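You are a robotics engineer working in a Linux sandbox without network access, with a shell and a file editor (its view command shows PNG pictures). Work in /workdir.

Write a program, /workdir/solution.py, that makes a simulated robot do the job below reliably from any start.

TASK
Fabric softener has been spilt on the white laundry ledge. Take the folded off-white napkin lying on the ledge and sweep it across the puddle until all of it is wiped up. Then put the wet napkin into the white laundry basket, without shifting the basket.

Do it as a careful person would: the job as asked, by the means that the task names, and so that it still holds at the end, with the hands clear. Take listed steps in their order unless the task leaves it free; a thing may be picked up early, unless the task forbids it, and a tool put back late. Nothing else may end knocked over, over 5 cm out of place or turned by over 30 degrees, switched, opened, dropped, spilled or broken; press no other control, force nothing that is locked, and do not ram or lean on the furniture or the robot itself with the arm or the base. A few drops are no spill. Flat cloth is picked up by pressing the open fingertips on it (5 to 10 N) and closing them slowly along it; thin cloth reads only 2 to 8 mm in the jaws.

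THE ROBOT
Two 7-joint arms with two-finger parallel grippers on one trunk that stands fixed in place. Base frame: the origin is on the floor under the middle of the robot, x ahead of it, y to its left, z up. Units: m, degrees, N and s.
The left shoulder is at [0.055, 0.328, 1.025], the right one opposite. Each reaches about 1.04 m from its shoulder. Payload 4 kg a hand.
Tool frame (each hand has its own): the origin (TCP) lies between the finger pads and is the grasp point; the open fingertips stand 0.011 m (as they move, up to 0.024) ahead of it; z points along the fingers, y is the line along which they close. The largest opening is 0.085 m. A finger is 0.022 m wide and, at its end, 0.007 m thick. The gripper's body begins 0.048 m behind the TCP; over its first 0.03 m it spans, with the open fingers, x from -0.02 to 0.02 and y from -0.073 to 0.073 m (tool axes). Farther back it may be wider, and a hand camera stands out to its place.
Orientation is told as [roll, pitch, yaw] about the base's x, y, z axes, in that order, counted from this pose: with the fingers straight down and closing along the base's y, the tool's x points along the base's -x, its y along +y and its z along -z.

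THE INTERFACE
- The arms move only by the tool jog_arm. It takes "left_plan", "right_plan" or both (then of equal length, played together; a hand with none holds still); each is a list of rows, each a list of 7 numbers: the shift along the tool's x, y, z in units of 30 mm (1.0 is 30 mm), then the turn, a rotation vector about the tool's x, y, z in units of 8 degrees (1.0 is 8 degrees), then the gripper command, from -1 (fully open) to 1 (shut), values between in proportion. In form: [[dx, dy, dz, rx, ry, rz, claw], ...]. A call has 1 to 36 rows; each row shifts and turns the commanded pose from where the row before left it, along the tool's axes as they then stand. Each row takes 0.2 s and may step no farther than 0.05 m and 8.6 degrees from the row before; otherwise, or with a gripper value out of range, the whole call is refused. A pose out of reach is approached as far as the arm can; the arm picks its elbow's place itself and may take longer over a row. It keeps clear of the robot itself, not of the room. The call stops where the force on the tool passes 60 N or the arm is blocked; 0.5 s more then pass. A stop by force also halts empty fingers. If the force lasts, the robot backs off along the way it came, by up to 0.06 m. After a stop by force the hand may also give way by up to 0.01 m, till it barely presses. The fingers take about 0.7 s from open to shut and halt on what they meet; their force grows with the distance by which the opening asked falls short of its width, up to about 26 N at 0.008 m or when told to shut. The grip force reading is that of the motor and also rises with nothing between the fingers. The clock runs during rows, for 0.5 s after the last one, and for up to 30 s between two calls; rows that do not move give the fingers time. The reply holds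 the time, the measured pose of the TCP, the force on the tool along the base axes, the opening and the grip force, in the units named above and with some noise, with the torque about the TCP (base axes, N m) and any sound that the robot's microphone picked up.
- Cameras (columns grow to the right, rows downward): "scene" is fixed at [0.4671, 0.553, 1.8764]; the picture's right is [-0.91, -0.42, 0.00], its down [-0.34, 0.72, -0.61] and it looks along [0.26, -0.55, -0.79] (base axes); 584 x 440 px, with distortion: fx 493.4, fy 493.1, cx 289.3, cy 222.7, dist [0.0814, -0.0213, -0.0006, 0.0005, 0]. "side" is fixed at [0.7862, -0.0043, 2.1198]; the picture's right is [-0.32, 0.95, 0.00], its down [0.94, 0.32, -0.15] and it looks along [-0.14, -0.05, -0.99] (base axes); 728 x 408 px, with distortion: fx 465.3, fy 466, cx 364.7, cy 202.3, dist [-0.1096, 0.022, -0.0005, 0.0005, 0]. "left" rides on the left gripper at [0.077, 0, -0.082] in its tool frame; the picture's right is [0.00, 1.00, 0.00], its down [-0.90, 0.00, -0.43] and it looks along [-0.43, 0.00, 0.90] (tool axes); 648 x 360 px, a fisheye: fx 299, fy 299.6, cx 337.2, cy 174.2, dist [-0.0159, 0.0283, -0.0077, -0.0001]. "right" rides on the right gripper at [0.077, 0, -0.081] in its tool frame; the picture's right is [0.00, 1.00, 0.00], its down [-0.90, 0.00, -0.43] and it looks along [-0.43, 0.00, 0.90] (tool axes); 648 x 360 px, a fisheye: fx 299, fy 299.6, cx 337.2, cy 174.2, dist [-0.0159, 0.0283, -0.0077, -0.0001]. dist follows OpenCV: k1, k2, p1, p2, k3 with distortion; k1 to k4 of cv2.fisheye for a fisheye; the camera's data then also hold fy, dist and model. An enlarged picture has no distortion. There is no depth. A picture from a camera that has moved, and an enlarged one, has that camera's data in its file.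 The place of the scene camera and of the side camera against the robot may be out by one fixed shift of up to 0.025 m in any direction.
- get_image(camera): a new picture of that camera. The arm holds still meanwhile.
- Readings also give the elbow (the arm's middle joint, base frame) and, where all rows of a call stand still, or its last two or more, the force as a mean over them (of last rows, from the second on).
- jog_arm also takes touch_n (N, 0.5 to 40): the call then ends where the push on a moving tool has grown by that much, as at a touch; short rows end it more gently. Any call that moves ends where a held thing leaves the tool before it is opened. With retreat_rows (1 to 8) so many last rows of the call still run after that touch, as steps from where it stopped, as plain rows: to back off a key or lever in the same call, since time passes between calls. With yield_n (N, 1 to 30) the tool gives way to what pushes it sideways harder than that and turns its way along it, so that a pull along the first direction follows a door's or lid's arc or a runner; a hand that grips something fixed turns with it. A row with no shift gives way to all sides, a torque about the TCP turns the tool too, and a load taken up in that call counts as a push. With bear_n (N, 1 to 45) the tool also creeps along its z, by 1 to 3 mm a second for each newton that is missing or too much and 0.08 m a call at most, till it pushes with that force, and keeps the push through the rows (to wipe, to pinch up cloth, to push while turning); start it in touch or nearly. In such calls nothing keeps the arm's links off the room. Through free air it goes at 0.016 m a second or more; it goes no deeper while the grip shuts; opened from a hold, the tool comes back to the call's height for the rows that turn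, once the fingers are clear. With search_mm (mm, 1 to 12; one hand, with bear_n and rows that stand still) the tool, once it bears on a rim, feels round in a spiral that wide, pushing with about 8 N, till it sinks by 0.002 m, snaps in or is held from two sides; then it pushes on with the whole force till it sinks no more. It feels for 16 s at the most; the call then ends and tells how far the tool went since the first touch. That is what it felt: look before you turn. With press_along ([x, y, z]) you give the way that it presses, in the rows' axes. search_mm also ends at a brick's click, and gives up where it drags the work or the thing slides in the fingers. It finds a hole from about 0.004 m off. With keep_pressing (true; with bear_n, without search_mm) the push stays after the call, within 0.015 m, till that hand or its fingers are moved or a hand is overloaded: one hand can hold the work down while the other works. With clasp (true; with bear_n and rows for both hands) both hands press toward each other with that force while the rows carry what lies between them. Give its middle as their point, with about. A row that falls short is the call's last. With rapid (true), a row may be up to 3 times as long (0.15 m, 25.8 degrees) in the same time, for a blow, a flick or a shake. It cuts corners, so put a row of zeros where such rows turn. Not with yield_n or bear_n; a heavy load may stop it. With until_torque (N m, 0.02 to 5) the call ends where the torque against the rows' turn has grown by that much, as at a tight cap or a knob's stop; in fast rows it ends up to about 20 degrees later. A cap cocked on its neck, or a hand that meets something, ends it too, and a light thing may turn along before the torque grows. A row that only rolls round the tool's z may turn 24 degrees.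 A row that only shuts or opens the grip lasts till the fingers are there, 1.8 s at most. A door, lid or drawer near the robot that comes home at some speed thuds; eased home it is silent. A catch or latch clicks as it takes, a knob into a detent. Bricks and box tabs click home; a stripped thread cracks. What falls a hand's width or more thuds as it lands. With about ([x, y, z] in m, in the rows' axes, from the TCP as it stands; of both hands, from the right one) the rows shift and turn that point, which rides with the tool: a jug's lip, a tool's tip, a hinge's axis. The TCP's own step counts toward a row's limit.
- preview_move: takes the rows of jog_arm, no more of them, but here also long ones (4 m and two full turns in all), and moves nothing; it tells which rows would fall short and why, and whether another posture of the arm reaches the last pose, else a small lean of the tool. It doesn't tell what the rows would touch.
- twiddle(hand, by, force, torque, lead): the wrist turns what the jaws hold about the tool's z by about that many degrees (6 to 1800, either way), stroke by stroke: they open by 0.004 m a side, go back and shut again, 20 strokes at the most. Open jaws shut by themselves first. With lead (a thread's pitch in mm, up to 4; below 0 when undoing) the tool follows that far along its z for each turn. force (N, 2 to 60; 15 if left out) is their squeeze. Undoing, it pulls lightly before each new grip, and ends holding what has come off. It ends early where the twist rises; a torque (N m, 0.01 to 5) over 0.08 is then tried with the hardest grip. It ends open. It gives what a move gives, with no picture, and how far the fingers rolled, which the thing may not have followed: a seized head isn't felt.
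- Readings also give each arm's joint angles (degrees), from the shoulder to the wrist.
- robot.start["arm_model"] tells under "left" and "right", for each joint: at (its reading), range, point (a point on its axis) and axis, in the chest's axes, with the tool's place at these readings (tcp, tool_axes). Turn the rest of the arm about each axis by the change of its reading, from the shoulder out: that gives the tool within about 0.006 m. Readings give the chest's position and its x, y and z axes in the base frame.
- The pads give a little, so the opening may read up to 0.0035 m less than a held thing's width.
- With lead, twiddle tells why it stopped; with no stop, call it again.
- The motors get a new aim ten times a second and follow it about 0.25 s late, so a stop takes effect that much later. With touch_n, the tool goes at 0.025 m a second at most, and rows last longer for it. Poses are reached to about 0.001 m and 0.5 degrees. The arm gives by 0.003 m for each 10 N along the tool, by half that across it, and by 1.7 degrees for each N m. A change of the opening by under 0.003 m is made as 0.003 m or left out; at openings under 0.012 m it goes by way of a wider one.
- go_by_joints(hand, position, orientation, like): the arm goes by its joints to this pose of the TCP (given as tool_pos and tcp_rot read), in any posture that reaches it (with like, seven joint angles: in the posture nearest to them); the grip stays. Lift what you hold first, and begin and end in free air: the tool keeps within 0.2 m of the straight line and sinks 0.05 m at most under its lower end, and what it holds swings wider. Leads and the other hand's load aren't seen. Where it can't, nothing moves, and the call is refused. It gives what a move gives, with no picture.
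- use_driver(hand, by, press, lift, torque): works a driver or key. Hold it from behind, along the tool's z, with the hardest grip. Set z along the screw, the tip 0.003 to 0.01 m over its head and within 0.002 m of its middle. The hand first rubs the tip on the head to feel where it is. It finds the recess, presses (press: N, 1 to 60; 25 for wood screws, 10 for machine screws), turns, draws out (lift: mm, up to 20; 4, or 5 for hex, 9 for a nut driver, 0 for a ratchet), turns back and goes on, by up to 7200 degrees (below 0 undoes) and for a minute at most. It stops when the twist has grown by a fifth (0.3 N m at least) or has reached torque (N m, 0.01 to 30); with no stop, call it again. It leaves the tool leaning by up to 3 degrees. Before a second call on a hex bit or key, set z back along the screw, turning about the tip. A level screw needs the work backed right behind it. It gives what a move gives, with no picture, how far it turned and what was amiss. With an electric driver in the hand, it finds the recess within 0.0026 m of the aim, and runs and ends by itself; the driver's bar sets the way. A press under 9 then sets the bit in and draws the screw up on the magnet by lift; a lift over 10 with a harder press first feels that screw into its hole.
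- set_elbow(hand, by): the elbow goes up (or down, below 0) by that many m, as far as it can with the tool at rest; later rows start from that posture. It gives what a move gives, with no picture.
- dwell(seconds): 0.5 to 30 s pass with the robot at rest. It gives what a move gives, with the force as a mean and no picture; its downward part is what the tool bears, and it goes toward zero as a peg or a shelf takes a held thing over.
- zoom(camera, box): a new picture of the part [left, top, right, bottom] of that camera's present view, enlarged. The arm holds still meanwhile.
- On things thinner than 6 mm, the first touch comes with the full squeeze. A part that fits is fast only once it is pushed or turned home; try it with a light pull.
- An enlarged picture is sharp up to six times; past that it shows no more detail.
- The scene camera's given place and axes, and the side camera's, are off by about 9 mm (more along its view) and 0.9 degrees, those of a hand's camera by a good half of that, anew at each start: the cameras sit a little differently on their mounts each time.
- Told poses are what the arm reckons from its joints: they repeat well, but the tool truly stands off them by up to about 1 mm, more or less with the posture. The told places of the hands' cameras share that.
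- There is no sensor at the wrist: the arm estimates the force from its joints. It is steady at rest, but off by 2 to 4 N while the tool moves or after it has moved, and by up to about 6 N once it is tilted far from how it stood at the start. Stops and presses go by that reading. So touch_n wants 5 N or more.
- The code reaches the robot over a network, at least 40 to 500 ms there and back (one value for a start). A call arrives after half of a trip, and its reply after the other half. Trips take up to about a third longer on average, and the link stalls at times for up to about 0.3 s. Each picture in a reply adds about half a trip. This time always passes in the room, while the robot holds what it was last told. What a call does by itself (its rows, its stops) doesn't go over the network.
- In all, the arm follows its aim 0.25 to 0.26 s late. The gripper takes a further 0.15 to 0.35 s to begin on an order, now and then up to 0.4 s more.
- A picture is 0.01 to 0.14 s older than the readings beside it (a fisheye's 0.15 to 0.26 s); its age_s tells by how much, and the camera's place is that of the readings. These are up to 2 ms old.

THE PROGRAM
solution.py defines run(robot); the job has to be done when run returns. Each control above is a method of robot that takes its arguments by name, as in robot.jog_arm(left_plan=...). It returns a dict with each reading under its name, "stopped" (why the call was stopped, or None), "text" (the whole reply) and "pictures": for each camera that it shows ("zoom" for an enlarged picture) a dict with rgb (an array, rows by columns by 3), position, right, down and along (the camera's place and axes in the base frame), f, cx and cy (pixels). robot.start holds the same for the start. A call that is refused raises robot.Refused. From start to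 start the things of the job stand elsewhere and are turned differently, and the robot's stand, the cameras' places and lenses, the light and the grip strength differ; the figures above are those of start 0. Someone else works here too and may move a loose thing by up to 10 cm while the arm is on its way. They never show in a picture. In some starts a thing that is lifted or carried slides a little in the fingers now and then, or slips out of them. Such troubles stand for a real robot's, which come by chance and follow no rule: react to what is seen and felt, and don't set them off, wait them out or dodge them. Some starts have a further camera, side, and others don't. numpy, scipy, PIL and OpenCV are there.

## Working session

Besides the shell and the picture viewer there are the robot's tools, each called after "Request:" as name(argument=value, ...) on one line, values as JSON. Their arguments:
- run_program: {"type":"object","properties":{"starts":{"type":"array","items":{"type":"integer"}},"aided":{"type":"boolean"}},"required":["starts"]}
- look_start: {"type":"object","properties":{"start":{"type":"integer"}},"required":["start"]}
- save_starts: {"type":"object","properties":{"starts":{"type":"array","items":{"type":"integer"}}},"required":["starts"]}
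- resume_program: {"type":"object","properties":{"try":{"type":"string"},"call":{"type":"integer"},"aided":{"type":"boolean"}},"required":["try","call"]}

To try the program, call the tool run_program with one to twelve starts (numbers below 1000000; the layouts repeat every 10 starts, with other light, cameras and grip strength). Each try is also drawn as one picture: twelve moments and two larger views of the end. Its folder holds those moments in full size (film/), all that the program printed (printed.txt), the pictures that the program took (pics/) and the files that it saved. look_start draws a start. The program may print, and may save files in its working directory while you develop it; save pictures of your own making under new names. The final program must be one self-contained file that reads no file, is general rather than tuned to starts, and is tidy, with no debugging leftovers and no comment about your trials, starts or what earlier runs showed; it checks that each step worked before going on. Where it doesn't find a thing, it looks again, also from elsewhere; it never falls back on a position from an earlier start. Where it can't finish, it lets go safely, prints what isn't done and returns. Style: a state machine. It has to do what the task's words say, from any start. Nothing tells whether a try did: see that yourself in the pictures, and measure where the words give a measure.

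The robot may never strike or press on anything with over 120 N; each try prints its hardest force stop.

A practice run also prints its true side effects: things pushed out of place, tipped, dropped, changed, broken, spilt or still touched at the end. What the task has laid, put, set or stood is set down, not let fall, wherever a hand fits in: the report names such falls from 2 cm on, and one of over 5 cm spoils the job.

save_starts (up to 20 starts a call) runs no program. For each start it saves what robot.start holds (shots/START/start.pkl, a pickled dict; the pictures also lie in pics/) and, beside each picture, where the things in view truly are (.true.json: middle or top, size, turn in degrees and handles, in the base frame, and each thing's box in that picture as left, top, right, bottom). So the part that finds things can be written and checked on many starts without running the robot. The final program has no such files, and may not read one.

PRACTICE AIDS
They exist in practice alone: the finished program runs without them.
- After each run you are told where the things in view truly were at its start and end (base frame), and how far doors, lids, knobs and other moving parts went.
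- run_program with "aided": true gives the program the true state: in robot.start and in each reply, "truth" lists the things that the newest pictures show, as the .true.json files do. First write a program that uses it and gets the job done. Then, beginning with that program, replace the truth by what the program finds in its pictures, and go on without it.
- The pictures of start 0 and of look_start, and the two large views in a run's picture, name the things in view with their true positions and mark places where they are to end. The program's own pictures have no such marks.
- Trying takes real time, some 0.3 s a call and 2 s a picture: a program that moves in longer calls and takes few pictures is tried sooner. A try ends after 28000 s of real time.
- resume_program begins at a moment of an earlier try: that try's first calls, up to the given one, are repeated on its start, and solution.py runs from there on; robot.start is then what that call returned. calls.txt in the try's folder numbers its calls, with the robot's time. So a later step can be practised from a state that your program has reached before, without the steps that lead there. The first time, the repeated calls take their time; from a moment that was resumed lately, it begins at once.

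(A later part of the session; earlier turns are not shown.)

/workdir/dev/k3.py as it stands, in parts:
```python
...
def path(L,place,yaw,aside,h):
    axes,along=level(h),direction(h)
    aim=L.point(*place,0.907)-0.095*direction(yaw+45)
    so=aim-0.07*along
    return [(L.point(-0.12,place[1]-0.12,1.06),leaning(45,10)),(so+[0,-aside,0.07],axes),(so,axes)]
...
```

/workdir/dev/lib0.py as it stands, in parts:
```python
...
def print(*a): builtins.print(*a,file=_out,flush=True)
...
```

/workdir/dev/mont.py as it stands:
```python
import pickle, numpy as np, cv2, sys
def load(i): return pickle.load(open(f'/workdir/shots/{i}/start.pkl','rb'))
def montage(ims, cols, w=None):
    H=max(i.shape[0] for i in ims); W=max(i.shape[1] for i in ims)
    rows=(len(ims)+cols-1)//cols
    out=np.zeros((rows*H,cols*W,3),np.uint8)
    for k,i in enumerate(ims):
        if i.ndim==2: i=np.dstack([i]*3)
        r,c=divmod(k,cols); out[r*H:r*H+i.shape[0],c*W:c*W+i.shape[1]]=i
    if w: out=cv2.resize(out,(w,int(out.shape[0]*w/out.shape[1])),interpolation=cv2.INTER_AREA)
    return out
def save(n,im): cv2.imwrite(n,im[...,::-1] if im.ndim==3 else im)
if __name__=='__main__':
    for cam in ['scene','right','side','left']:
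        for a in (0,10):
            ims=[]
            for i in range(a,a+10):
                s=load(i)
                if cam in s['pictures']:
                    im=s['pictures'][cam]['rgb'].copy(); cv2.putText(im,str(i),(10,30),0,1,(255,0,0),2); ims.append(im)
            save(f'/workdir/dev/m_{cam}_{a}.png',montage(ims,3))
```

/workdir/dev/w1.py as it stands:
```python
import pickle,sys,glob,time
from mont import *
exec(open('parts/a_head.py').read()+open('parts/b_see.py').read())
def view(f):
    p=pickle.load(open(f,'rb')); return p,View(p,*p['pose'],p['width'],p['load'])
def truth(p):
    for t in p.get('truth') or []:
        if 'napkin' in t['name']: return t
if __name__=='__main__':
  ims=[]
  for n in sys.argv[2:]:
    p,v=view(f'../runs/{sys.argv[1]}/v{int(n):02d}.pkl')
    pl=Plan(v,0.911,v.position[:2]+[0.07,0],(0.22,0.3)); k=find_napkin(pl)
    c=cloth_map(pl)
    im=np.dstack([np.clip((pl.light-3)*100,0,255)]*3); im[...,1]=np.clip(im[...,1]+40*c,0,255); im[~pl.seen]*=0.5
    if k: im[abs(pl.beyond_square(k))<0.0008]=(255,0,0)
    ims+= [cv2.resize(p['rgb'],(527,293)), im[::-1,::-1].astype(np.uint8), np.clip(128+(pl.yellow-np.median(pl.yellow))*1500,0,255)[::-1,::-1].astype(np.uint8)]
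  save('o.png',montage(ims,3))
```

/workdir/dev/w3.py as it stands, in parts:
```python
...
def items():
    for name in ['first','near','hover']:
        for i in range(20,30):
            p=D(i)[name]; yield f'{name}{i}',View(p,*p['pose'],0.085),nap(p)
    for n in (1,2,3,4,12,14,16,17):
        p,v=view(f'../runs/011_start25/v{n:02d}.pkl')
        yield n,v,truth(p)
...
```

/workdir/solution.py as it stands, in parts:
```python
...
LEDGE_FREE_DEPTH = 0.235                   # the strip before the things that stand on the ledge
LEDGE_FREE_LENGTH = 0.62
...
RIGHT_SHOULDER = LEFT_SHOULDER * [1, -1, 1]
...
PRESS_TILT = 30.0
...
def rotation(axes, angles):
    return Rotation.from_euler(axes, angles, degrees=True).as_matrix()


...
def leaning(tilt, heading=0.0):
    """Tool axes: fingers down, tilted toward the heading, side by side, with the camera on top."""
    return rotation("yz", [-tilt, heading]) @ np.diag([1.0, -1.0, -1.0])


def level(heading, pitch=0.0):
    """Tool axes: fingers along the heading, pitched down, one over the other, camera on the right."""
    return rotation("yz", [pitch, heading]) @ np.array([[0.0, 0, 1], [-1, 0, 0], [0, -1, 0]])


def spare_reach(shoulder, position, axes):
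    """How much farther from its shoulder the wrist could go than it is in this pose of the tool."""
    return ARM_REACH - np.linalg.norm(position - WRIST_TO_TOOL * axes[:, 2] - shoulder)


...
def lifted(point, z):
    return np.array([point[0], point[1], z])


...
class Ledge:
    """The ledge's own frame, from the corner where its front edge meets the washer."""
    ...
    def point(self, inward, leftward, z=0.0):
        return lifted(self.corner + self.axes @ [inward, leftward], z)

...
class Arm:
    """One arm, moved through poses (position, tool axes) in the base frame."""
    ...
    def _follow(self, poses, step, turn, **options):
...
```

```bash
cd /workdir && cat dev/w10.py; cat dev/w11.py; ls runs/022_start20010; cat runs/022_start20010/calls.txt | cut -c1-220 | sed -n 1,110p
```

```text
from w1 import *
import json
from PIL import Image
OFF={0:(0,0),1:(0,.05),2:(0,-.05),3:(0,-.05),4:(0,0),5:(.05,-.05),6:(0,0),7:(0,.1),8:(.05,.05),9:(.05,0)}
ims=[]
for run in sorted(glob.glob(f'../runs/{sys.argv[1]}_*'),key=lambda r:r[-1]):
    o=OFF[int(run[-1])]; L=Ledge([0.658+o[0],-0.117+o[1]],0)
    c=[]
    for f in sorted(glob.glob(run+'/pics/*_right.json'))[1:]:
        p=json.load(open(f)); 
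        if p['position'][2]>1.22 and abs(L.measure(np.array(p['position']))[1]+0.24)<0.04: c.append((f,p))
    for f,p in (c[0],c[-2]):
        p=dict(p,rgb=np.array(Image.open(f[:-4]+'png').convert('RGB'))); p.setdefault('f',p.get('fx'))
        v=View.__new__(View); v.picture=p; v.position=np.array(p['position']); v.axes=np.array([p[k] for k in('right','down','along')]); v.log=np.log(p['rgb'].astype(np.float32)+8)
        i,l=np.meshgrid(np.arange(0.25,-0.0,-0.0011),np.arange(-0.2,-0.62,-0.0011),indexing='ij')
        P=np.dstack([np.stack([i,l],-1)@L.axes.T+L.corner,np.full(i.shape,0.9)])
        g=sample(v.log.mean(2),v.pixels(P)); d=blur(g,1.5)-cv2.medianBlur(np.clip((g-np.median(g))*300+128,0,255).astype(np.uint8),45)/300.0-np.median(g)+128/300
        im=np.dstack([np.clip(128+d*3000,0,255)]*3).astype(np.uint8)
        cv2.putText(im,run.split('start')[1]+(' before' if f==c[0][0] else ' after'),(200,222),0,0.55,(255,0,0),2)
        ims.append(im)
save('o.png',montage(ims,4))
from w1 import *
import json
from PIL import Image
def load(f):
    p=json.load(open(f)); p['rgb']=np.array(Image.open(f[:-4]+'png').convert('RGB'))
    r,d,a=(np.array(p[k]) for k in('right','down','along'))
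    axes=np.stack([r,d,a],1)@np.array([[0,1,0],[-0.903,0,-0.43],[-0.43,0,0.903]])
    pos=np.array(p['position'])-axes@[0.077,0,-0.081]
    return p,View(p,pos,axes,0.085),pos
run=sys.argv[1]; ims=[]; wet=None; L=None
for f in sorted(glob.glob(f'../runs/{run}/pics/*_right.json'))[1:]:
    p,v,pos=load(f)
    if pos[2]<1.1: continue
    k=find_napkin(Plan(v,0.911,v.position[:2]+[0.07,0],(0.22,0.42)))
    pl=Plan(v,0.9,v.position[:2]+[0.07,0],(0.22,0.42)); L=find_ledge(pl,k) or L
    bare=bare_ledge(pl,L,k); cells=L.measure(np.stack([pl.x,pl.y],-1)); liq=find_liquid(pl,bare)
    if liq.any(): wet=cells[liq] if wet is None else np.vstack([wet,cells[liq]])
    zone=((cells>wet.min(0)-SMEAR)&(cells<wet.max(0)+SMEAR)).all(-1)
    film=find_film(pl,bare,zone); print(f[-14:-11],"L%d F%d z%.2f"%(liq.sum(),film.sum(),bare[zone].mean()),end=" | ")
    im=np.dstack([np.clip(128+find_film.dbg[1]*12000,0,255)]*3); im[film&zone]=(255,0,0); im[liq]=(0,0,255); im[~zone]*=0.7
    ims.append(im[::-1,::-1].astype(np.uint8))
save('o.png',montage(ims,3))
calls.txt
film
film.png
pics
printed.txt
solution.py
1 8.3 s go_by_joints
2 16.7 s go_by_joints
3 18.6 s jog_arm
4 18.9 s get_image
5 21.9 s jog_arm
6 22.1 s get_image
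7 24.0 s jog_arm
8 26.1 s jog_arm
9 26.4 s get_image
10 28.8 s jog_arm
11 29.9 s jog_arm
12 30.2 s get_image
13 31.6 s jog_arm
14 31.8 s get_image
15 33.7 s jog_arm
16 35.7 s jog_arm
17 36.0 s get_image
18 38.6 s jog_arm
19 40.2 s jog_arm
20 42.3 s jog_arm
21 42.5 s get_image
22 44.9 s jog_arm
23 49.4 s jog_arm
24 50.9 s jog_arm
25 52.9 s jog_arm
26 54.0 s jog_arm
27 55.7 s jog_arm
28 57.1 s jog_arm
29 63.3 s jog_arm
30 68.7 s jog_arm
31 71.3 s jog_arm
32 73.3 s jog_arm
33 77.0 s jog_arm
34 79.2 s jog_arm
35 79.5 s get_image
36 81.9 s jog_arm
37 82.1 s get_image
38 84.0 s jog_arm
39 86.0 s jog_arm
40 86.3 s get_image
41 88.1 s jog_arm
42 91.1 s jog_arm
43 92.7 s jog_arm
44 93.6 s jog_arm
45 94.6 s jog_arm
46 96.2 s jog_arm
47 97.1 s jog_arm
48 98.1 s jog_arm
49 99.7 s jog_arm
50 100.7 s jog_arm
51 101.6 s jog_arm
52 103.2 s jog_arm
53 104.2 s jog_arm
54 105.7 s jog_arm
55 107.8 s jog_arm
56 108.1 s get_image
57 110.4 s jog_arm
58 110.7 s get_image
59 112.5 s jog_arm
60 114.5 s jog_arm
61 114.8 s get_image
62 116.0 s jog_arm
63 118.6 s jog_arm
64 120.2 s jog_arm
65 121.1 s jog_arm
66 122.1 s jog_arm
67 123.6 s jog_arm
68 124.6 s jog_arm
69 125.5 s jog_arm
70 127.1 s jog_arm
71 128.1 s jog_arm
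72 129.0 s jog_arm
73 130.6 s jog_arm
74 131.6 s jog_arm
75 133.2 s jog_arm
76 135.4 s jog_arm
77 135.6 s get_image
78 137.9 s jog_arm
79 138.1 s get_image
80 140.2 s jog_arm
81 142.0 s jog_arm
82 142.3 s get_image
83 143.5 s jog_arm
84 146.1 s jog_arm
85 147.6 s jog_arm
86 148.6 s jog_arm
87 149.5 s jog_arm
88 151.1 s jog_arm
89 152.1 s jog_arm
90 153.0 s jog_arm
91 154.6 s jog_arm
92 155.5 s jog_arm
93 156.7 s jog_arm
94 158.2 s jog_arm
95 159.2 s jog_arm
96 160.8 s jog_arm
97 162.9 s jog_arm
98 163.2 s get_image
99 165.5 s jog_arm
100 165.8 s get_image
101 167.8 s jog_arm
102 169.9 s jog_arm
103 170.2 s get_image
104 171.5 s jog_arm
105 174.0 s jog_arm
106 175.6 s jog_arm
107 176.6 s jog_arm
108 177.6 s jog_arm
109 179.2 s jog_arm
110 180.1 s jog_arm
```

```bash
cd /workdir && diff dev/final_v2.py dev/final_v3.py
```

```text
32a33
> RIGHT_SHOULDER = LEFT_SHOULDER * [1, -1, 1]
78a80,84
> def spare_reach(shoulder, position, axes):
>     """How much farther from its shoulder the wrist could go than it is in this pose of the tool."""
>     return ARM_REACH - np.linalg.norm(position - WRIST_TO_TOOL * axes[:, 2] - shoulder)
> 
> 
327,328c333,334
< def find_film(plan, bare):
<     """The cells along the sharp outline of a faintly darker wet film on the bare ledge."""
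---
> def find_film(plan, bare, zone):
>     """The cells along the sharp outline of a faintly darker wet film in a zone of the bare ledge."""
332c338
<     lines, count = ndimage.label(core & (detail < -max(2.5 * noise, 0.003)))
---
>     lines, count = ndimage.label(core & zone & (detail < -max(2.5 * noise, 0.003)))
493,494c499,500
<             slack = ARM_REACH - np.linalg.norm(position - WRIST_TO_TOOL * axes[:, 2] - LEFT_SHOULDER)
<             least = min(least, 4 * slack, basket_clearance(outline @ axes.T + position, basket))
---
>             least = min(least, 4 * spare_reach(LEFT_SHOULDER, position, axes),
>                         basket_clearance(outline @ axes.T + position, basket))
539,540c545,547
<             self._note(self.robot.jog_arm(**{f"{self.side}_plan": rows[first:first + 36]}, **options))
<             if self.stopped:
---
>             reply = self.robot.jog_arm(**{f"{self.side}_plan": rows[first:first + 36]}, **options)
>             self._note(reply)
>             if self.stopped or "out of reach" in reply["text"]:
585,587c592,595
<         poses = [(lifted(position, self.position[2]), axes) for position, axes in poses]
<         self._follow(poses, 0.012, 2.0, bear_n=PRESS_FORCE, press_along=(self.axes.T @ -UP).tolist())
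<         self._expect(lifted(poses[-1][0], self.position[2]), poses[-1][1])
---
>         for position, axes in poses:
>             self._follow([(lifted(position, self.position[2]), axes)], 0.012, 2.0,
>                          bear_n=PRESS_FORCE, press_along=(self.axes.T @ -UP).tolist())
>             self._expect(lifted(position, self.position[2]), axes)
735a744,745
>         in_reach = [end for end in np.arange(half + 0.04 - LEDGE_FREE_LENGTH, left, 0.005)
>                     if spare_reach(RIGHT_SHOULDER, *pose_at((far, end), 1.0)) > 0.012]
737c747
<         for end in np.maximum([right, right - 0.04], half + 0.04 - LEDGE_FREE_LENGTH):
---
>         for end in np.maximum([right, right - 0.04], min(in_reach, default=left)):
880c890
<             self.dry = bare[was_wet].mean() > 0.75 and not (liquid | find_film(plan, bare) & was_wet).any()
---
>             self.dry = bare[was_wet].mean() > 0.75 and not (liquid | find_film(plan, bare, was_wet)).any()
```

```bash
cd /workdir/dev && python3 w10.py 022 2>&1 | tail -3; cat w1.py | head -40
```

```text
import pickle,sys,glob,time
from mont import *
exec(open('parts/a_head.py').read()+open('parts/b_see.py').read())
def view(f):
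    p=pickle.load(open(f,'rb')); return p,View(p,*p['pose'],p['width'],p['load'])
def truth(p):
    for t in p.get('truth') or []:
        if 'napkin' in t['name']: return t
if __name__=='__main__':
  ims=[]
  for n in sys.argv[2:]:
    p,v=view(f'../runs/{sys.argv[1]}/v{int(n):02d}.pkl')
    pl=Plan(v,0.911,v.position[:2]+[0.07,0],(0.22,0.3)); k=find_napkin(pl)
    c=cloth_map(pl)
    im=np.dstack([np.clip((pl.light-3)*100,0,255)]*3); im[...,1]=np.clip(im[...,1]+40*c,0,255); im[~pl.seen]*=0.5
    if k: im[abs(pl.beyond_square(k))<0.0008]=(255,0,0)
    ims+= [cv2.resize(p['rgb'],(527,293)), im[::-1,::-1].astype(np.uint8), np.clip(128+(pl.yellow-np.median(pl.yellow))*1500,0,255)[::-1,::-1].astype(np.uint8)]
  save('o.png',montage(ims,3))
```

View /workdir/dev/o.png

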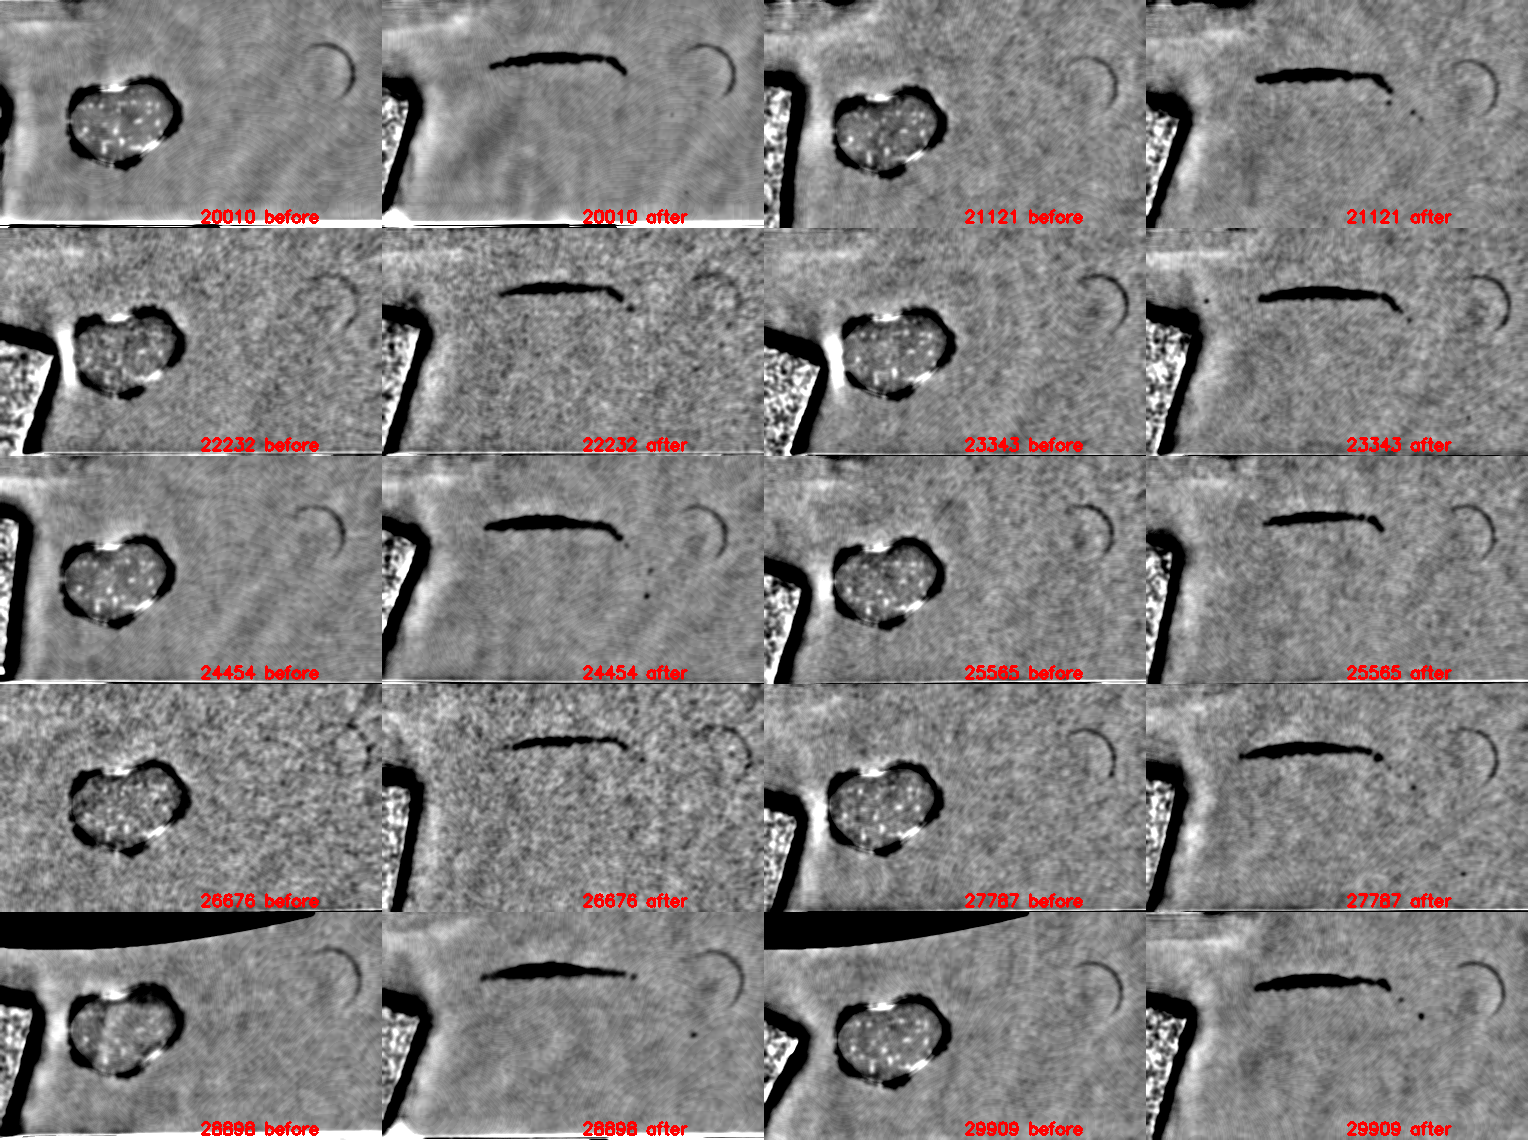

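```bash
cd /workdir && awk '{d=$2-p; p=$2; printf "%s:%s(%.1f) ", $1, substr($4,1,3), d}' runs/022_start24454/calls.txt; echo; cat runs/022_start24454/printed.txt | cut -c1-250; grep -n "offset" dev/parts/e_job.py; cat dev/build.sh; cat dev/parts/f_dbg.py
```

```text
1:go_(8.1) 2:go_(8.4) 3:jog(1.6) 4:get(0.1) 5:jog(3.0) 6:get(0.2) 7:jog(2.4) 8:jog(1.8) 9:get(0.2) 10:jog(2.4) 11:jog(1.2) 12:jog(2.2) 13:get(0.1) 14:jog(2.2) 15:jog(4.2) 16:jog(1.4) 17:jog(2.3) 18:jog(1.0) 19:jog(1.4) 20:jog(1.2) 21:jog(6.5) 22:jog(5.4) 23:jog(1.6) 24:jog(1.8) 25:jog(4.2) 26:jog(2.1) 27:get(0.1) 28:jog(2.1) 29:get(0.2) 30:jog(2.3) 31:jog(1.9) 32:get(0.1) 33:jog(1.5) 34:jog(3.0) 35:jog(1.4) 36:jog(0.8) 37:jog(0.8) 38:jog(1.2) 39:jog(0.8) 40:jog(3.4) 41:go_(0.8) 42:go_(0.8) 43:jog(1.7) 44:get(0.1) 45:jog(3.0) 46:get(0.2) 47:jog(2.3) 48:jog(2.1) 49:get(0.1) 50:jog(1.0) 51:jog(3.2) 52:jog(1.4) 53:jog(0.9) 54:jog(0.8) 55:jog(1.4) 56:jog(0.8) 57:jog(0.8) 58:jog(1.5) 59:jog(0.8) 60:jog(0.8) 61:jog(1.5) 62:jog(0.9) 63:jog(1.2) 64:jog(2.0) 65:get(0.1) 66:jog(2.9) 67:get(0.1) 68:jog(1.7) 69:jog(1.8) 70:get(0.2) 71:jog(1.0) 72:jog(3.0) 73:jog(1.4) 74:jog(0.8) 75:jog(0.9) 76:jog(1.4) 77:jog(0.8) 78:jog(0.8) 79:jog(1.4) 80:jog(0.8) 81:jog(0.9) 82:jog(1.4) 83:jog(0.8) 84:jog(2.0) 85:jog(2.2) 86:get(0.1) 87:jog(2.9) 88:get(0.1) 89:jog(2.5) 90:jog(1.7) 91:get(0.1) 92:jog(1.1) 93:jog(3.0) 94:jog(1.4) 95:jog(0.8) 96:jog(0.8) 97:jog(1.4) 98:jog(0.8) 99:jog(0.9) 100:jog(1.4) 101:jog(0.8) 102:jog(0.8) 103:jog(1.2) 104:jog(0.8) 105:jog(3.2) 106:go_(1.9) 107:go_(0.8) 108:jog(2.4) 109:get(0.1) 110:jog(3.1) 111:get(0.1) 112:jog(1.7) 113:jog(2.0) 114:get(0.1) 115:jog(2.6) 116:jog(2.0) 117:jog(2.6) 118:get(0.1) 119:jog(3.0) 120:get(0.2) 121:jog(4.8) 122:get(0.1) 123:jog(2.5) 124:jog(3.2) 125:jog(2.8) 126:jog(1.6) 127:jog(2.5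) 128:jog(1.8) 129:jog(2.4) 130:get(0.1) 131:jog(1.3) 132:jog(1.4) 133:jog(3.0) 134:jog(4.1) 135:jog(2.8) 136:get(0.1) 137:jog(2.4) 138:jog(4.0) 139:jog(3.4) 140:jog(1.8) 141:jog(3.9) 142:jog(3.6) 143:get(0.1) 144:jog(2.6) 
Setback in the step 'wipe': the right hand fell short (stopped in row 3 (right hand): the held thing left the tool; the commanded pose is now the measured one)
Setback in the step 'wipe': the right hand fell short (stopped in row 3 (right hand): the held thing left the tool; the commanded pose is now the measured one)
Not done: the ledge was not seen dry.
323:        offset = lifted(hand.position - self.napkin.centre, 0.0)
327:            return self.ledge.point(*place) + turned @ offset, turned @ axes
cd /workdir/dev/parts
if [ "$1" = final ]; then cat a_head.py b_see.py c_plan.py d_arm.py e_job.py | grep -v '#DBG' > /workdir/solution.py
else cat a_head.py b_see.py c_plan.py d_arm.py e_job.py f_dbg.py > /workdir/solution.py; fi
python3 -m py_compile /workdir/solution.py && rm -rf /workdir/__pycache__


import pickle, time
np.set_printoptions(legacy='1.25', suppress=True, precision=3)
_log = open('log.txt', 'w')
_dbg = {'n': 0, 'state': '', 'k': None}
def _fmt(a):
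    if isinstance(a, (Napkin,Basket)): return f"({a.centre[0]:.3f},{a.centre[1]:.3f},{a.yaw:.1f})"
    if isinstance(a, tuple): return '(' + ' '.join(_fmt(x) for x in a) + ')'
    if isinstance(a, (float, np.floating)): return f'{a:.3f}'
    return str(a)
def debug(*a): print('   ', *[_fmt(x) for x in a], file=_log, flush=True)
def _truth(r):
    for t in r.get('truth', []) or []:
        if 'napkin' in t['name']:
            k = (t['centre'], t['yaw'], t['tilt'])
            if k != _dbg['k']: debug('   TRUE', t['centre'], quarter(t['yaw']), t['tilt'])
            _dbg['k'] = k
def debug_state(job, state): _dbg['state'] = state.__name__; print('==', state.__name__, file=_log, flush=True)
def debug_reply(arm, r):
    h = arm.side
    extra = [l[:150] for l in r.get('text', '').split('\n') if l and not l.startswith(('left_', 'right_', 'chest', 'time_s', 'stopped', 'right joints', 'left joints'))]
    print(' ', h[0], r['time_s'], np.round(r[h + '_tool_pos'], 3), np.round(r[h + '_tcp_rot']).astype(int), 'F', np.round(r[h + '_force']).astype(int), 'w', r[h + '_grip_width'],
          'q', np.round(r[h + '_joint angles']).astype(int), 'E', np.round(r[h + '_elbow'], 2), ('STOP ' + r['stopped'][20:75]) if r.get('stopped') else '', *extra, file=_log, flush=True)
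    _truth(r)
def debug_picture(arm, r, load):
    _dbg['n'] += 1
    _truth(r)
    p = dict(r['pictures'][arm.side], pose=(arm.position, arm.axes), width=arm.width, load=load, state=_dbg['state'], truth=r.get('truth'), side=arm.side)
    pickle.dump(p, open(f"v{_dbg['n']:02d}.pkl", 'wb')); debug('pic', _dbg['n'])
def debug_wet(job, plan, bare, liquid):
    film = find_film(plan, bare, bare)
    debug('liquid', liquid.sum(), 'film', film.sum(), 'noise', find_film.dbg[0]*100)
    im = np.dstack([np.clip(128 + find_film.dbg[1] * 12000, 0, 255)] * 3); im[film] = (255, 0, 0); im[liquid] = (0, 0, 255)
    cv2.imwrite(f"wet{_dbg['n']:02d}.png", im[::-1, ::-1, ::-1].astype(np.uint8))
```

```bash
cd /workdir && grep -l "held thing left" runs/*/printed.txt | head -50; grep -h -B1 -A1 "held thing left" runs/01[4-9]*/printed.txt runs/02*/printed.txt | cut -c1-260 | head -60
```

```text
runs/002_start10/printed.txt
runs/003_start10/printed.txt
runs/016_start57/printed.txt
runs/018_start322/printed.txt
runs/019_start322/printed.txt
runs/020_start877/printed.txt
runs/022_start24454/printed.txt
Setback in the step 'wipe': the right hand fell short (stopped in row 9 (right hand): the held thing left the tool; the commanded pose is now the measured one)
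Done: the puddle is wiped up and the napkin lies in the basket.
--
Setback in the step 'wipe': the right hand fell short (stopped in row 12 (right hand): the held thing left the tool; the commanded pose is now the measured one)
Setback in the step 'set_down': the napkin left the left hand
--
{'time_s': 165.3, 'left_tool_pos': [0.816, 0.135, 1.1015], 'left_tcp_rot': [-29.2, 0.1, 80.1], 'left_force': [-1.8, 0.8, -1.3], 'left_grip_width': 0.0, 'stopped': 'stopped in row 17 (left hand): the held thing left the tool; the commanded pose is now the measu
[]
--
{'time_s': 197.4, 'left_tool_pos': [0.7882, 0.2887, 1.2127], 'left_tcp_rot': [-47.8, 0.2, 79.8], 'left_force': [-2.1, -3.9, -0.3], 'left_grip_width': 0.0, 'stopped': 'stopped in row 8 (left hand): the held thing left the tool; the commanded pose is now the mea
['heard: thud']
--
Setback in the step 'wipe': the right hand fell short (stopped in row 3 (right hand): the held thing left the tool; the commanded pose is now the measured one)
Setback in the step 'wipe': the right hand fell short (stopped in row 3 (right hand): the held thing left the tool; the commanded pose is now the measured one)
Not done: the ledge was not seen dry.
```

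```bash
cd /workdir/dev && python3 - <<'E'
p='parts/e_job.py'; s=open(p).read()
a="        offset = lifted(hand.position - self.napkin.centre, 0.0)\n"
b="        offset = hand.position - lifted(self.napkin.centre, 0.0)\n"
assert a in s
open(p,'w').write(s.replace(a,b))
E
sh build.sh final && python3 - <<'E'
import sys; sys.path.insert(0,'/workdir'); sys.dont_write_bytecode=True
from solution import *
OFF={0:(0,0),1:(0,.05),2:(0,-.05),3:(0,-.05),4:(0,0),5:(.05,-.05),6:(0,0),7:(0,.1),8:(.05,.05),9:(.05,0)}
for k,o in OFF.items():
    L=Ledge([0.658+o[0],-0.117+o[1]],0)
    for turn in (20,0,-20):
        axes=leaning(PRESS_TILT,-turn/2); off=np.array([0,0,0.925])
        def pose_at(place,part):
            t=rotation('z',part*turn); return L.point(*place)+t@off,t@axes
        far=LEDGE_FREE_DEPTH-0.082-0.02
        ends=np.arange(0.082+0.04-LEDGE_FREE_LENGTH,-0.13,0.005)
        ok=[e for e in ends if spare_reach(RIGHT_SHOULDER,*pose_at((far,e),1))>0.012]
        print(k,turn,'end %.3f'%min(ok,default=9),'spare at end %.3f'%spare_reach(RIGHT_SHOULDER,*pose_at((far,ends[0]),1)),'at left %.3f'%spare_reach(RIGHT_SHOULDER,*pose_at((far,-0.13),1)),end=' | ')
    print()
E
cd /workdir; for s in 20010 21121 27787 22232; do echo $s; tail -26 runs/022_start$s/calls.txt | awk '{d=$2-p; p=$2; printf "%s:%s(%.1f) ", $1, substr($4,1,3), d}'; echo; done
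```

```text
0 20 end -0.498 spare at end 0.051 at left 0.125 | 0 0 end -0.498 spare at end 0.065 at left 0.125 | 0 -20 end -0.498 spare at end 0.074 at left 0.118 | 
1 20 end -0.498 spare at end 0.073 at left 0.119 | 1 0 end -0.498 spare at end 0.085 at left 0.116 | 1 -20 end -0.498 spare at end 0.092 at left 0.108 | 
2 20 end -0.498 spare at end 0.027 at left 0.128 | 2 0 end -0.498 spare at end 0.042 at left 0.129 | 2 -20 end -0.498 spare at end 0.053 at left 0.125 | 
3 20 end -0.498 spare at end 0.027 at left 0.128 | 3 0 end -0.498 spare at end 0.042 at left 0.129 | 3 -20 end -0.498 spare at end 0.053 at left 0.125 | 
4 20 end -0.498 spare at end 0.051 at left 0.125 | 4 0 end -0.498 spare at end 0.065 at left 0.125 | 4 -20 end -0.498 spare at end 0.074 at left 0.118 | 
5 20 end -0.438 spare at end -0.015 at left 0.079 | 5 0 end -0.468 spare at end -0.000 at left 0.081 | 5 -20 end -0.488 spare at end 0.010 at left 0.077 | 
6 20 end -0.498 spare at end 0.051 at left 0.125 | 6 0 end -0.498 spare at end 0.065 at left 0.125 | 6 -20 end -0.498 spare at end 0.074 at left 0.118 | 
7 20 end -0.498 spare at end 0.091 at left 0.108 | 7 0 end -0.498 spare at end 0.102 at left 0.103 | 7 -20 end -0.498 spare at end 0.107 at left 0.093 | 
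8 20 end -0.498 spare at end 0.028 at left 0.071 | 8 0 end -0.498 spare at end 0.040 at left 0.069 | 8 -20 end -0.498 spare at end 0.047 at left 0.061 | 
9 20 end -0.488 spare at end 0.008 at left 0.077 | 9 0 end -0.498 spare at end 0.022 at left 0.077 | 9 -20 end -0.498 spare at end 0.030 at left 0.071 | 
20010
130:get(209.8) 131:jog(4.5) 132:get(0.2) 133:jog(2.7) 134:jog(4.1) 135:jog(3.7) 136:jog(1.8) 137:jog(2.2) 138:jog(1.2) 139:jog(1.7) 140:get(0.3) 141:jog(1.4) 142:jog(1.6) 143:jog(3.1) 144:jog(4.2) 145:jog(3.3) 146:get(0.3) 147:jog(2.4) 148:jog(1.7) 149:jog(1.7) 150:jog(1.2) 151:jog(3.8) 152:jog(2.7) 153:jog(2.5) 154:get(0.3) 155:jog(2.6) 
21121
131:get(192.7) 132:jog(4.9) 133:get(0.1) 134:jog(2.5) 135:jog(3.1) 136:jog(2.9) 137:jog(1.5) 138:jog(3.0) 139:jog(1.0) 140:jog(1.6) 141:get(0.1) 142:jog(1.2) 143:jog(1.4) 144:jog(3.1) 145:jog(4.1) 146:jog(2.4) 147:get(0.1) 148:jog(3.1) 149:jog(2.9) 150:jog(2.3) 151:jog(1.4) 152:jog(4.4) 153:jog(2.4) 154:jog(2.2) 155:get(0.1) 156:jog(2.4) 
27787
122:get(222.1) 123:jog(4.6) 124:get(0.3) 125:jog(3.6) 126:jog(3.5) 127:jog(4.0) 128:jog(1.9) 129:jog(2.9) 130:jog(2.0) 131:jog(1.9) 132:get(0.4) 133:jog(1.9) 134:jog(1.7) 135:jog(3.3) 136:jog(4.4) 137:jog(2.2) 138:get(0.4) 139:jog(2.7) 140:jog(2.4) 141:jog(1.8) 142:jog(1.5) 143:jog(6.2) 144:jog(3.1) 145:jog(3.0) 146:get(0.5) 147:jog(2.5) 
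22232
129:jog(230.5) 130:get(0.4) 131:jog(4.5) 132:get(0.4) 133:jog(3.6) 134:jog(3.5) 135:jog(3.1) 136:jog(1.9) 137:jog(2.8) 138:jog(1.2) 139:jog(1.8) 140:get(0.4) 141:jog(1.6) 142:jog(1.9) 143:jog(3.3) 144:jog(4.1) 145:jog(5.1) 146:get(0.4) 147:jog(2.7) 148:jog(4.5) 149:jog(3.7) 150:jog(1.9) 151:jog(4.1) 152:jog(3.7) 153:get(0.4) 154:jog(3.0) 
```

View /workdir/runs/022_start21121/film.png

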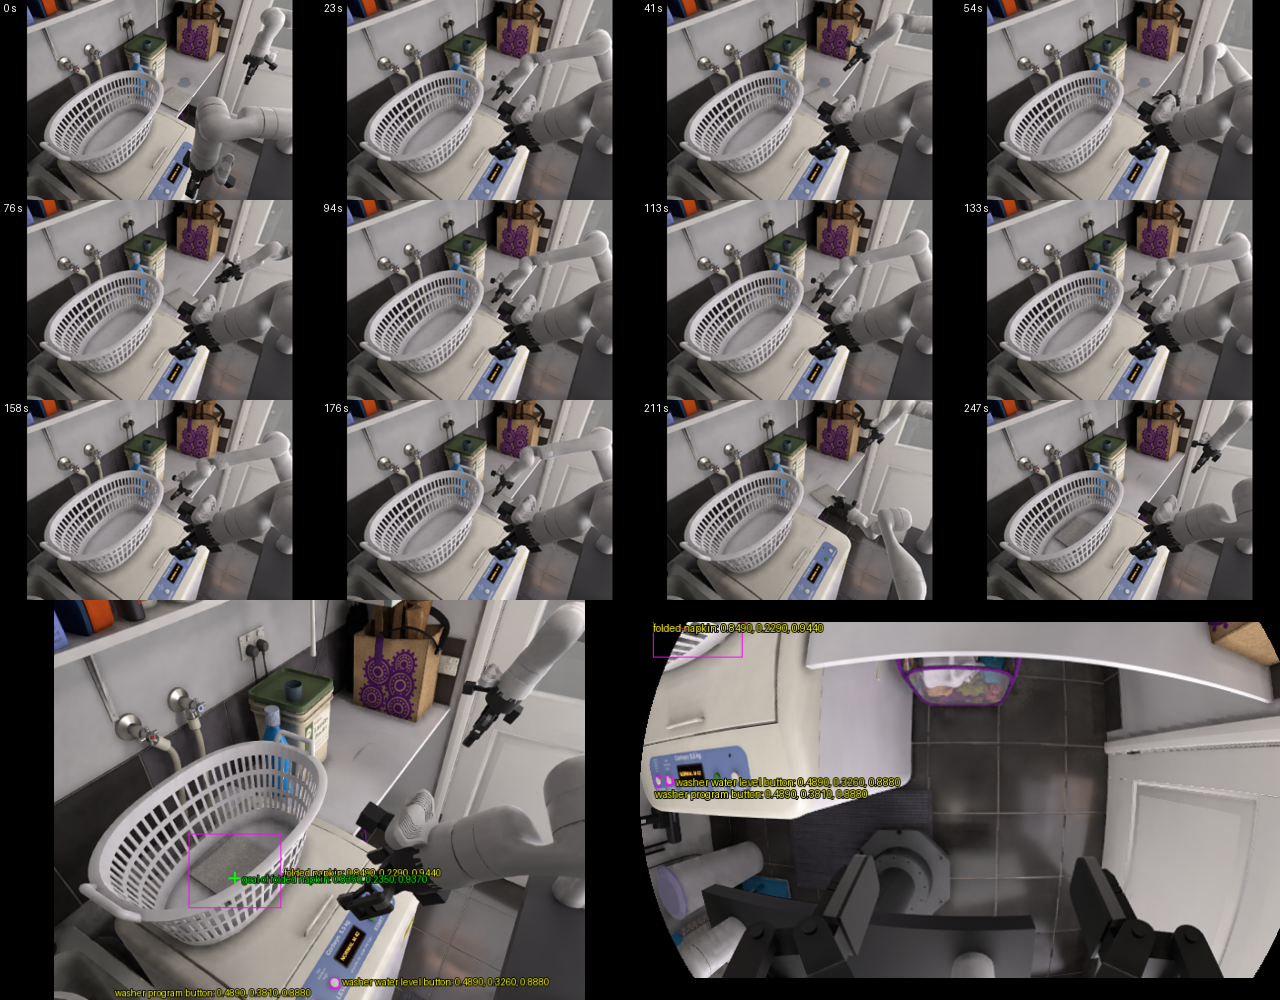

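```bash
cd /workdir && cp solution.py dev/final_v4.py && cat > dev/slip_tail.py <<'E'


np.set_printoptions(suppress=True, precision=4, legacy='1.25')
def show(robot, hand, tag):
    r = robot.get_image(camera='left')
    t = [t for t in r.get('truth', []) if 'napkin' in t['name']]
    rel = (np.array(t[0]['centre']) - hand.position) @ hand.axes if t else None
    print(tag, r['time_s'], hand.position, 'pitch %.0f' % np.degrees(np.arcsin(-hand.axes[2, 2])), 'w', r['left_grip_width'], 'ff', r['left_finger_force'],
          'F', r['left_force'], 'rel', rel, t[0]['tilt'] if t else '', hand.stopped)

def run(robot):
    hand = Arm(robot, 'left', (0, 0, 0.07)); hand.opening = 0.0
    show(robot, hand, 'start')
    along = hand.axes[:, 2]; heading = np.degrees(np.arctan2(along[1], along[0]))
    p = hand.position.copy()
    for pitch in (34, 40, 46, 52, 58):
        hand._follow([(p, level(heading, pitch))], 0.02, 3.0)
        show(robot, hand, 'tilt')
        if not hand.holds_napkin: return
    robot.dwell(seconds=5); show(robot, hand, 'dwell')
    for k in range(6):
        hand._follow([(p + [0, 0, 0.08 * ((k + 1) % 2)], level(heading, 52))], 0.012, 3.0)
        show(robot, hand, 'updown')
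        if not hand.holds_napkin: return
E
cat dev/final_v4.py dev/slip_tail.py > solution.py
```

```text
(no output)
```

Request:
resume_program(try="022_start20010", call=147, aided=true)

```text
start 20010: the program crashed; ended at 249 s after 1 calls; force stops 0; side effects: folded napkin is still touched; picture: runs/023_start20010/film.png
truly, at the start (base frame, m): folded napkin middle [0.726, -0.221, 0.907], turned -101.0 degrees; white laundry basket top [0.835, 0.185, 0.937], turned -90.0 degrees; washer program button middle [0.489, 0.331, 0.888], slid to -0.0 (shut 0.0, open 0.003); washer water level button middle [0.489, 0.276, 0.888], slid to -0.0 (shut 0.0, open 0.003); washer start button middle [0.489, 0.09, 0.888], slid to -0.0 (shut 0.0, open 0.003); washer power button middle [0.489, 0.035, 0.888], slid to -0.0 (shut 0.0, open 0.003)
truly, at the end (base frame, m): folded napkin middle [0.84, 0.182, 1.259], turned -99.0 degrees; white laundry basket top [0.835, 0.185, 0.937], turned -90.0 degrees; laundry basket middle [0.835, 0.185, 1.065], turned -90.0 degrees; hot washing machine tap middle [1.078, 0.147, 1.255], turned to 180.0 degrees (shut 0.0, open 180.0); folded jute bag middle [0.814, -0.871, 1.114], turned -90.0 degrees; dryer heat dial middle [0.728, -0.548, 1.486], turned to 0.0 degrees (shut -50.0, open 50.0); leather dye bottle middle [0.95, 0.176, 1.63], turned -10.0 degrees; paisley shopping bag middle [0.88, -0.839, 1.095], turned -90.0 degrees; cold washing machine tap middle [1.078, -0.011, 1.255], turned to 180.0 degrees (shut 0.0, open 180.0); folded jute bag middle [0.874, -0.871, 1.121], turned -90.0 degrees; right switch on the ledge power point middle [0.7, -0.983, 1.099], turned to -10.0 degrees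 (shut -10.0, open 10.0); washing machine lid middle [0.771, 0.168, 0.911], turned to -0.0 degrees (shut 0.0, open 100.0); dryer timer dial middle [0.728, -0.471, 1.486], turned to 0.0 degrees (shut 0.0, open 240.0); empty dye catcher box middle [0.97, 0.319, 1.63], turned 7.0 degrees; tub of surface wipes middle [0.998, 0.132, 1.631], turned -65.0 degrees; car sponge middle [0.983, 0.255, 1.637]
truly, parts that move: washer program button slides from 0 (shut) to 3 (open) mm: -0 at the start, -0 to -0 on the way, -0 at the end; washer water level button slides from 0 (shut) to 3 (open) mm: -0 at the start, -0 to -0 on the way, -0 at the end; washer start button slides from 0 (shut) to 3 (open) mm: -0 at the start, -0 to -0 on the way, -0 at the end; washer power button slides from 0 (shut) to 3 (open) mm: -0 at the start, -0 to -0 on the way, -0 at the end; dryer timer dial turns from 0 (shut) to 240 (open) degrees: 0 at the start, 0 to 0 on the way, 0 at the end; dryer heat dial turns from -50 (shut) to 50 (open) degrees: 0 at the start, 0 to 0 on the way, 0 at the end; washing machine lid turns from 0 (shut) to 100 (open) degrees: -0 at the start, -0 to -0 on the way, -0 at the end; right switch on the ledge power point turns from -10 (shut) to 10 (open) degrees: -10 at the start, -10 to -10 on the way, -10 at the end
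Traceback (most recent call last):
  File "solution.py", line 1011, in run
    show(robot, hand, 'start')
    ~~~~^^^^^^^^^^^^^^^^^^^^^^
  File "solution.py", line 1006, in show
    print(tag, r['time_s'], hand.position, 'pitch %.0f' % np.degrees(np.arcsin(-hand.axes[2, 2])), 'w', r['left_grip_width'], 'ff', r['left_finger_force'],
               ~^^^^^^^^^^
KeyError: 'time_s'
```

```bash
cd /workdir && ls dev/final_v*.py runs | tail -8 && python3 - <<'E'
p='dev/slip_tail.py'; s=open(p).read()
a=s.index("    print(tag"); b=s.index("def run")
s=s[:a]+"""    print(tag, hand.position, 'pitch %.0f' % np.degrees(np.arcsin(-hand.axes[2, 2])), 'w', hand.width,
          'rel', rel, t[0].get('tilt') if t else '', hand.stopped)

"""+s[b:]
open(p,'w').write(s)
E
cat dev/slip_tail.py; cat dev/final_v4.py dev/slip_tail.py > solution.py; python3 -c "import ast;ast.parse(open('/workdir/solution.py').read())"; diff dev/final_v3.py dev/final_v4.py
```

```text
022_start23343
022_start24454
022_start25565
022_start26676
022_start27787
022_start28898
022_start29909
023_start20010


np.set_printoptions(suppress=True, precision=4, legacy='1.25')
def show(robot, hand, tag):
    r = robot.get_image(camera='left')
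    t = [t for t in r.get('truth', []) if 'napkin' in t['name']]
    rel = (np.array(t[0]['centre']) - hand.position) @ hand.axes if t else None
    print(tag, hand.position, 'pitch %.0f' % np.degrees(np.arcsin(-hand.axes[2, 2])), 'w', hand.width,
          'rel', rel, t[0].get('tilt') if t else '', hand.stopped)

def run(robot):
    hand = Arm(robot, 'left', (0, 0, 0.07)); hand.opening = 0.0
    show(robot, hand, 'start')
    along = hand.axes[:, 2]; heading = np.degrees(np.arctan2(along[1], along[0]))
    p = hand.position.copy()
    for pitch in (34, 40, 46, 52, 58):
        hand._follow([(p, level(heading, pitch))], 0.02, 3.0)
        show(robot, hand, 'tilt')
        if not hand.holds_napkin: return
    robot.dwell(seconds=5); show(robot, hand, 'dwell')
    for k in range(6):
        hand._follow([(p + [0, 0, 0.08 * ((k + 1) % 2)], level(heading, 52))], 0.012, 3.0)
        show(robot, hand, 'updown')
        if not hand.holds_napkin: return
949c949
<         offset = lifted(hand.position - self.napkin.centre, 0.0)
---
>         offset = hand.position - lifted(self.napkin.centre, 0.0)
```

Request:
resume_program(try="022_start20010", call=147, aided=true)

```text
start 20010: the program ran to its end; ended at 274 s after 25 calls; force stops 0; side effects: folded napkin is still touched; picture: runs/024_start20010/film.png
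truly, at the start (base frame, m): folded napkin middle [0.726, -0.221, 0.907], turned -101.0 degrees; white laundry basket top [0.835, 0.185, 0.937], turned -90.0 degrees; washer program button middle [0.489, 0.331, 0.888], slid to -0.0 (shut 0.0, open 0.003); washer water level button middle [0.489, 0.276, 0.888], slid to -0.0 (shut 0.0, open 0.003); washer start button middle [0.489, 0.09, 0.888], slid to -0.0 (shut 0.0, open 0.003); washer power button middle [0.489, 0.035, 0.888], slid to -0.0 (shut 0.0, open 0.003)
truly, at the end (base frame, m): folded napkin middle [0.816, 0.186, 1.238], turned -100.0 degrees; white laundry basket top [0.835, 0.185, 0.937], turned -90.0 degrees; laundry basket middle [0.835, 0.185, 1.065], turned -90.0 degrees; hot washing machine tap middle [1.078, 0.147, 1.255], turned to 180.0 degrees (shut 0.0, open 180.0); folded jute bag middle [0.814, -0.871, 1.114], turned -90.0 degrees; dryer heat dial middle [0.728, -0.548, 1.486], turned to 0.0 degrees (shut -50.0, open 50.0); leather dye bottle middle [0.95, 0.176, 1.63], turned -10.0 degrees; paisley shopping bag middle [0.88, -0.839, 1.095], turned -90.0 degrees; folded jute bag middle [0.874, -0.871, 1.121], turned -90.0 degrees; cold washing machine tap middle [1.078, -0.011, 1.255], turned to 180.0 degrees (shut 0.0, open 180.0); right switch on the ledge power point middle [0.7, -0.983, 1.099], turned to -10.0 degrees (shut -10.0, open 10.0); washing machine lid middle [0.771, 0.168, 0.911], turned to -0.0 degrees (shut 0.0, open 100.0); dryer timer dial middle [0.728, -0.471, 1.486], turned to 0.0 degrees (shut 0.0, open 240.0); empty dye catcher box middle [0.97, 0.319, 1.63], turned 7.0 degrees; tub of surface wipes middle [0.998, 0.132, 1.631], turned -65.0 degrees; car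 sponge middle [0.983, 0.255, 1.637]
truly, parts that move: washer program button slides from 0 (shut) to 3 (open) mm: -0 at the start, -0 to -0 on the way, -0 at the end; washer water level button slides from 0 (shut) to 3 (open) mm: -0 at the start, -0 to -0 on the way, -0 at the end; washer start button slides from 0 (shut) to 3 (open) mm: -0 at the start, -0 to -0 on the way, -0 at the end; washer power button slides from 0 (shut) to 3 (open) mm: -0 at the start, -0 to -0 on the way, -0 at the end; hot washing machine tap turns from 0 (shut) to 180 (open) degrees: 180 at the start, 180 to 180 on the way, 180 at the end; dryer heat dial turns from -50 (shut) to 50 (open) degrees: 0 at the start, 0 to 0 on the way, 0 at the end; cold washing machine tap turns from 0 (shut) to 180 (open) degrees: 180 at the start, 180 to 180 on the way, 180 at the end; right switch on the ledge power point turns from -10 (shut) to 10 (open) degrees: -10 at the start, -10 to -10 on the way, -10 at the end
start [0.773  0.1918 1.2954] pitch 28 w 0.01 rel [-0.0018  0.0004  0.0746] 28 None
tilt [0.7727 0.1922 1.2952] pitch 34 w 0.01 rel [-0.0015 -0.0001  0.0744] 34 None
tilt [0.7725 0.1916 1.2958] pitch 40 w 0.01 rel [-0.0013 -0.0002  0.0745] 40 None
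tilt [0.7732 0.1921 1.2951] pitch 46 w 0.01 rel [-0.0011  0.0005  0.0746] 46 None
tilt [0.7719 0.192  1.2946] pitch 51 w 0.01 rel [-0.0013 -0.0005  0.0747] 51 None
tilt [0.7709 0.1917 1.293 ] pitch 51 w 0.01 rel [-0.0013  0.0001  0.0744] 51 None
dwell [0.7709 0.1917 1.293 ] pitch 51 w 0.01 rel [-0.0013  0.0001  0.0744] 51 None
updown [0.7701 0.1921 1.2958] pitch 51 w 0.01 rel [-0.001   0.0004  0.0741] 51 None
updown [0.7706 0.1926 1.2934] pitch 51 w 0.01 rel [-0.0017 -0.0005  0.0741] 51 None
updown [0.7699 0.1929 1.296 ] pitch 51 w 0.01 rel [-0.0016  0.0003  0.0744] 51 None
updown [0.7701 0.193  1.2947] pitch 51 w 0.01 rel [-0.0005 -0.      0.0742] 51 None
updown [0.7695 0.1925 1.2973] pitch 51 w 0.01 rel [-0.0021 -0.0001  0.074 ] 51 None
updown [0.7697 0.1924 1.2952] pitch 51 w 0.01 rel [-0.0012 -0.0006  0.0739] 51 None
```

```bash
cd /workdir && sh dev/build.sh final && cmp solution.py dev/final_v4.py && echo same && tail -4 solution.py && grep -c -E "DBG|debug|truth" solution.py
```

```text
same


def run(robot):
    Job(robot).run()
0
```

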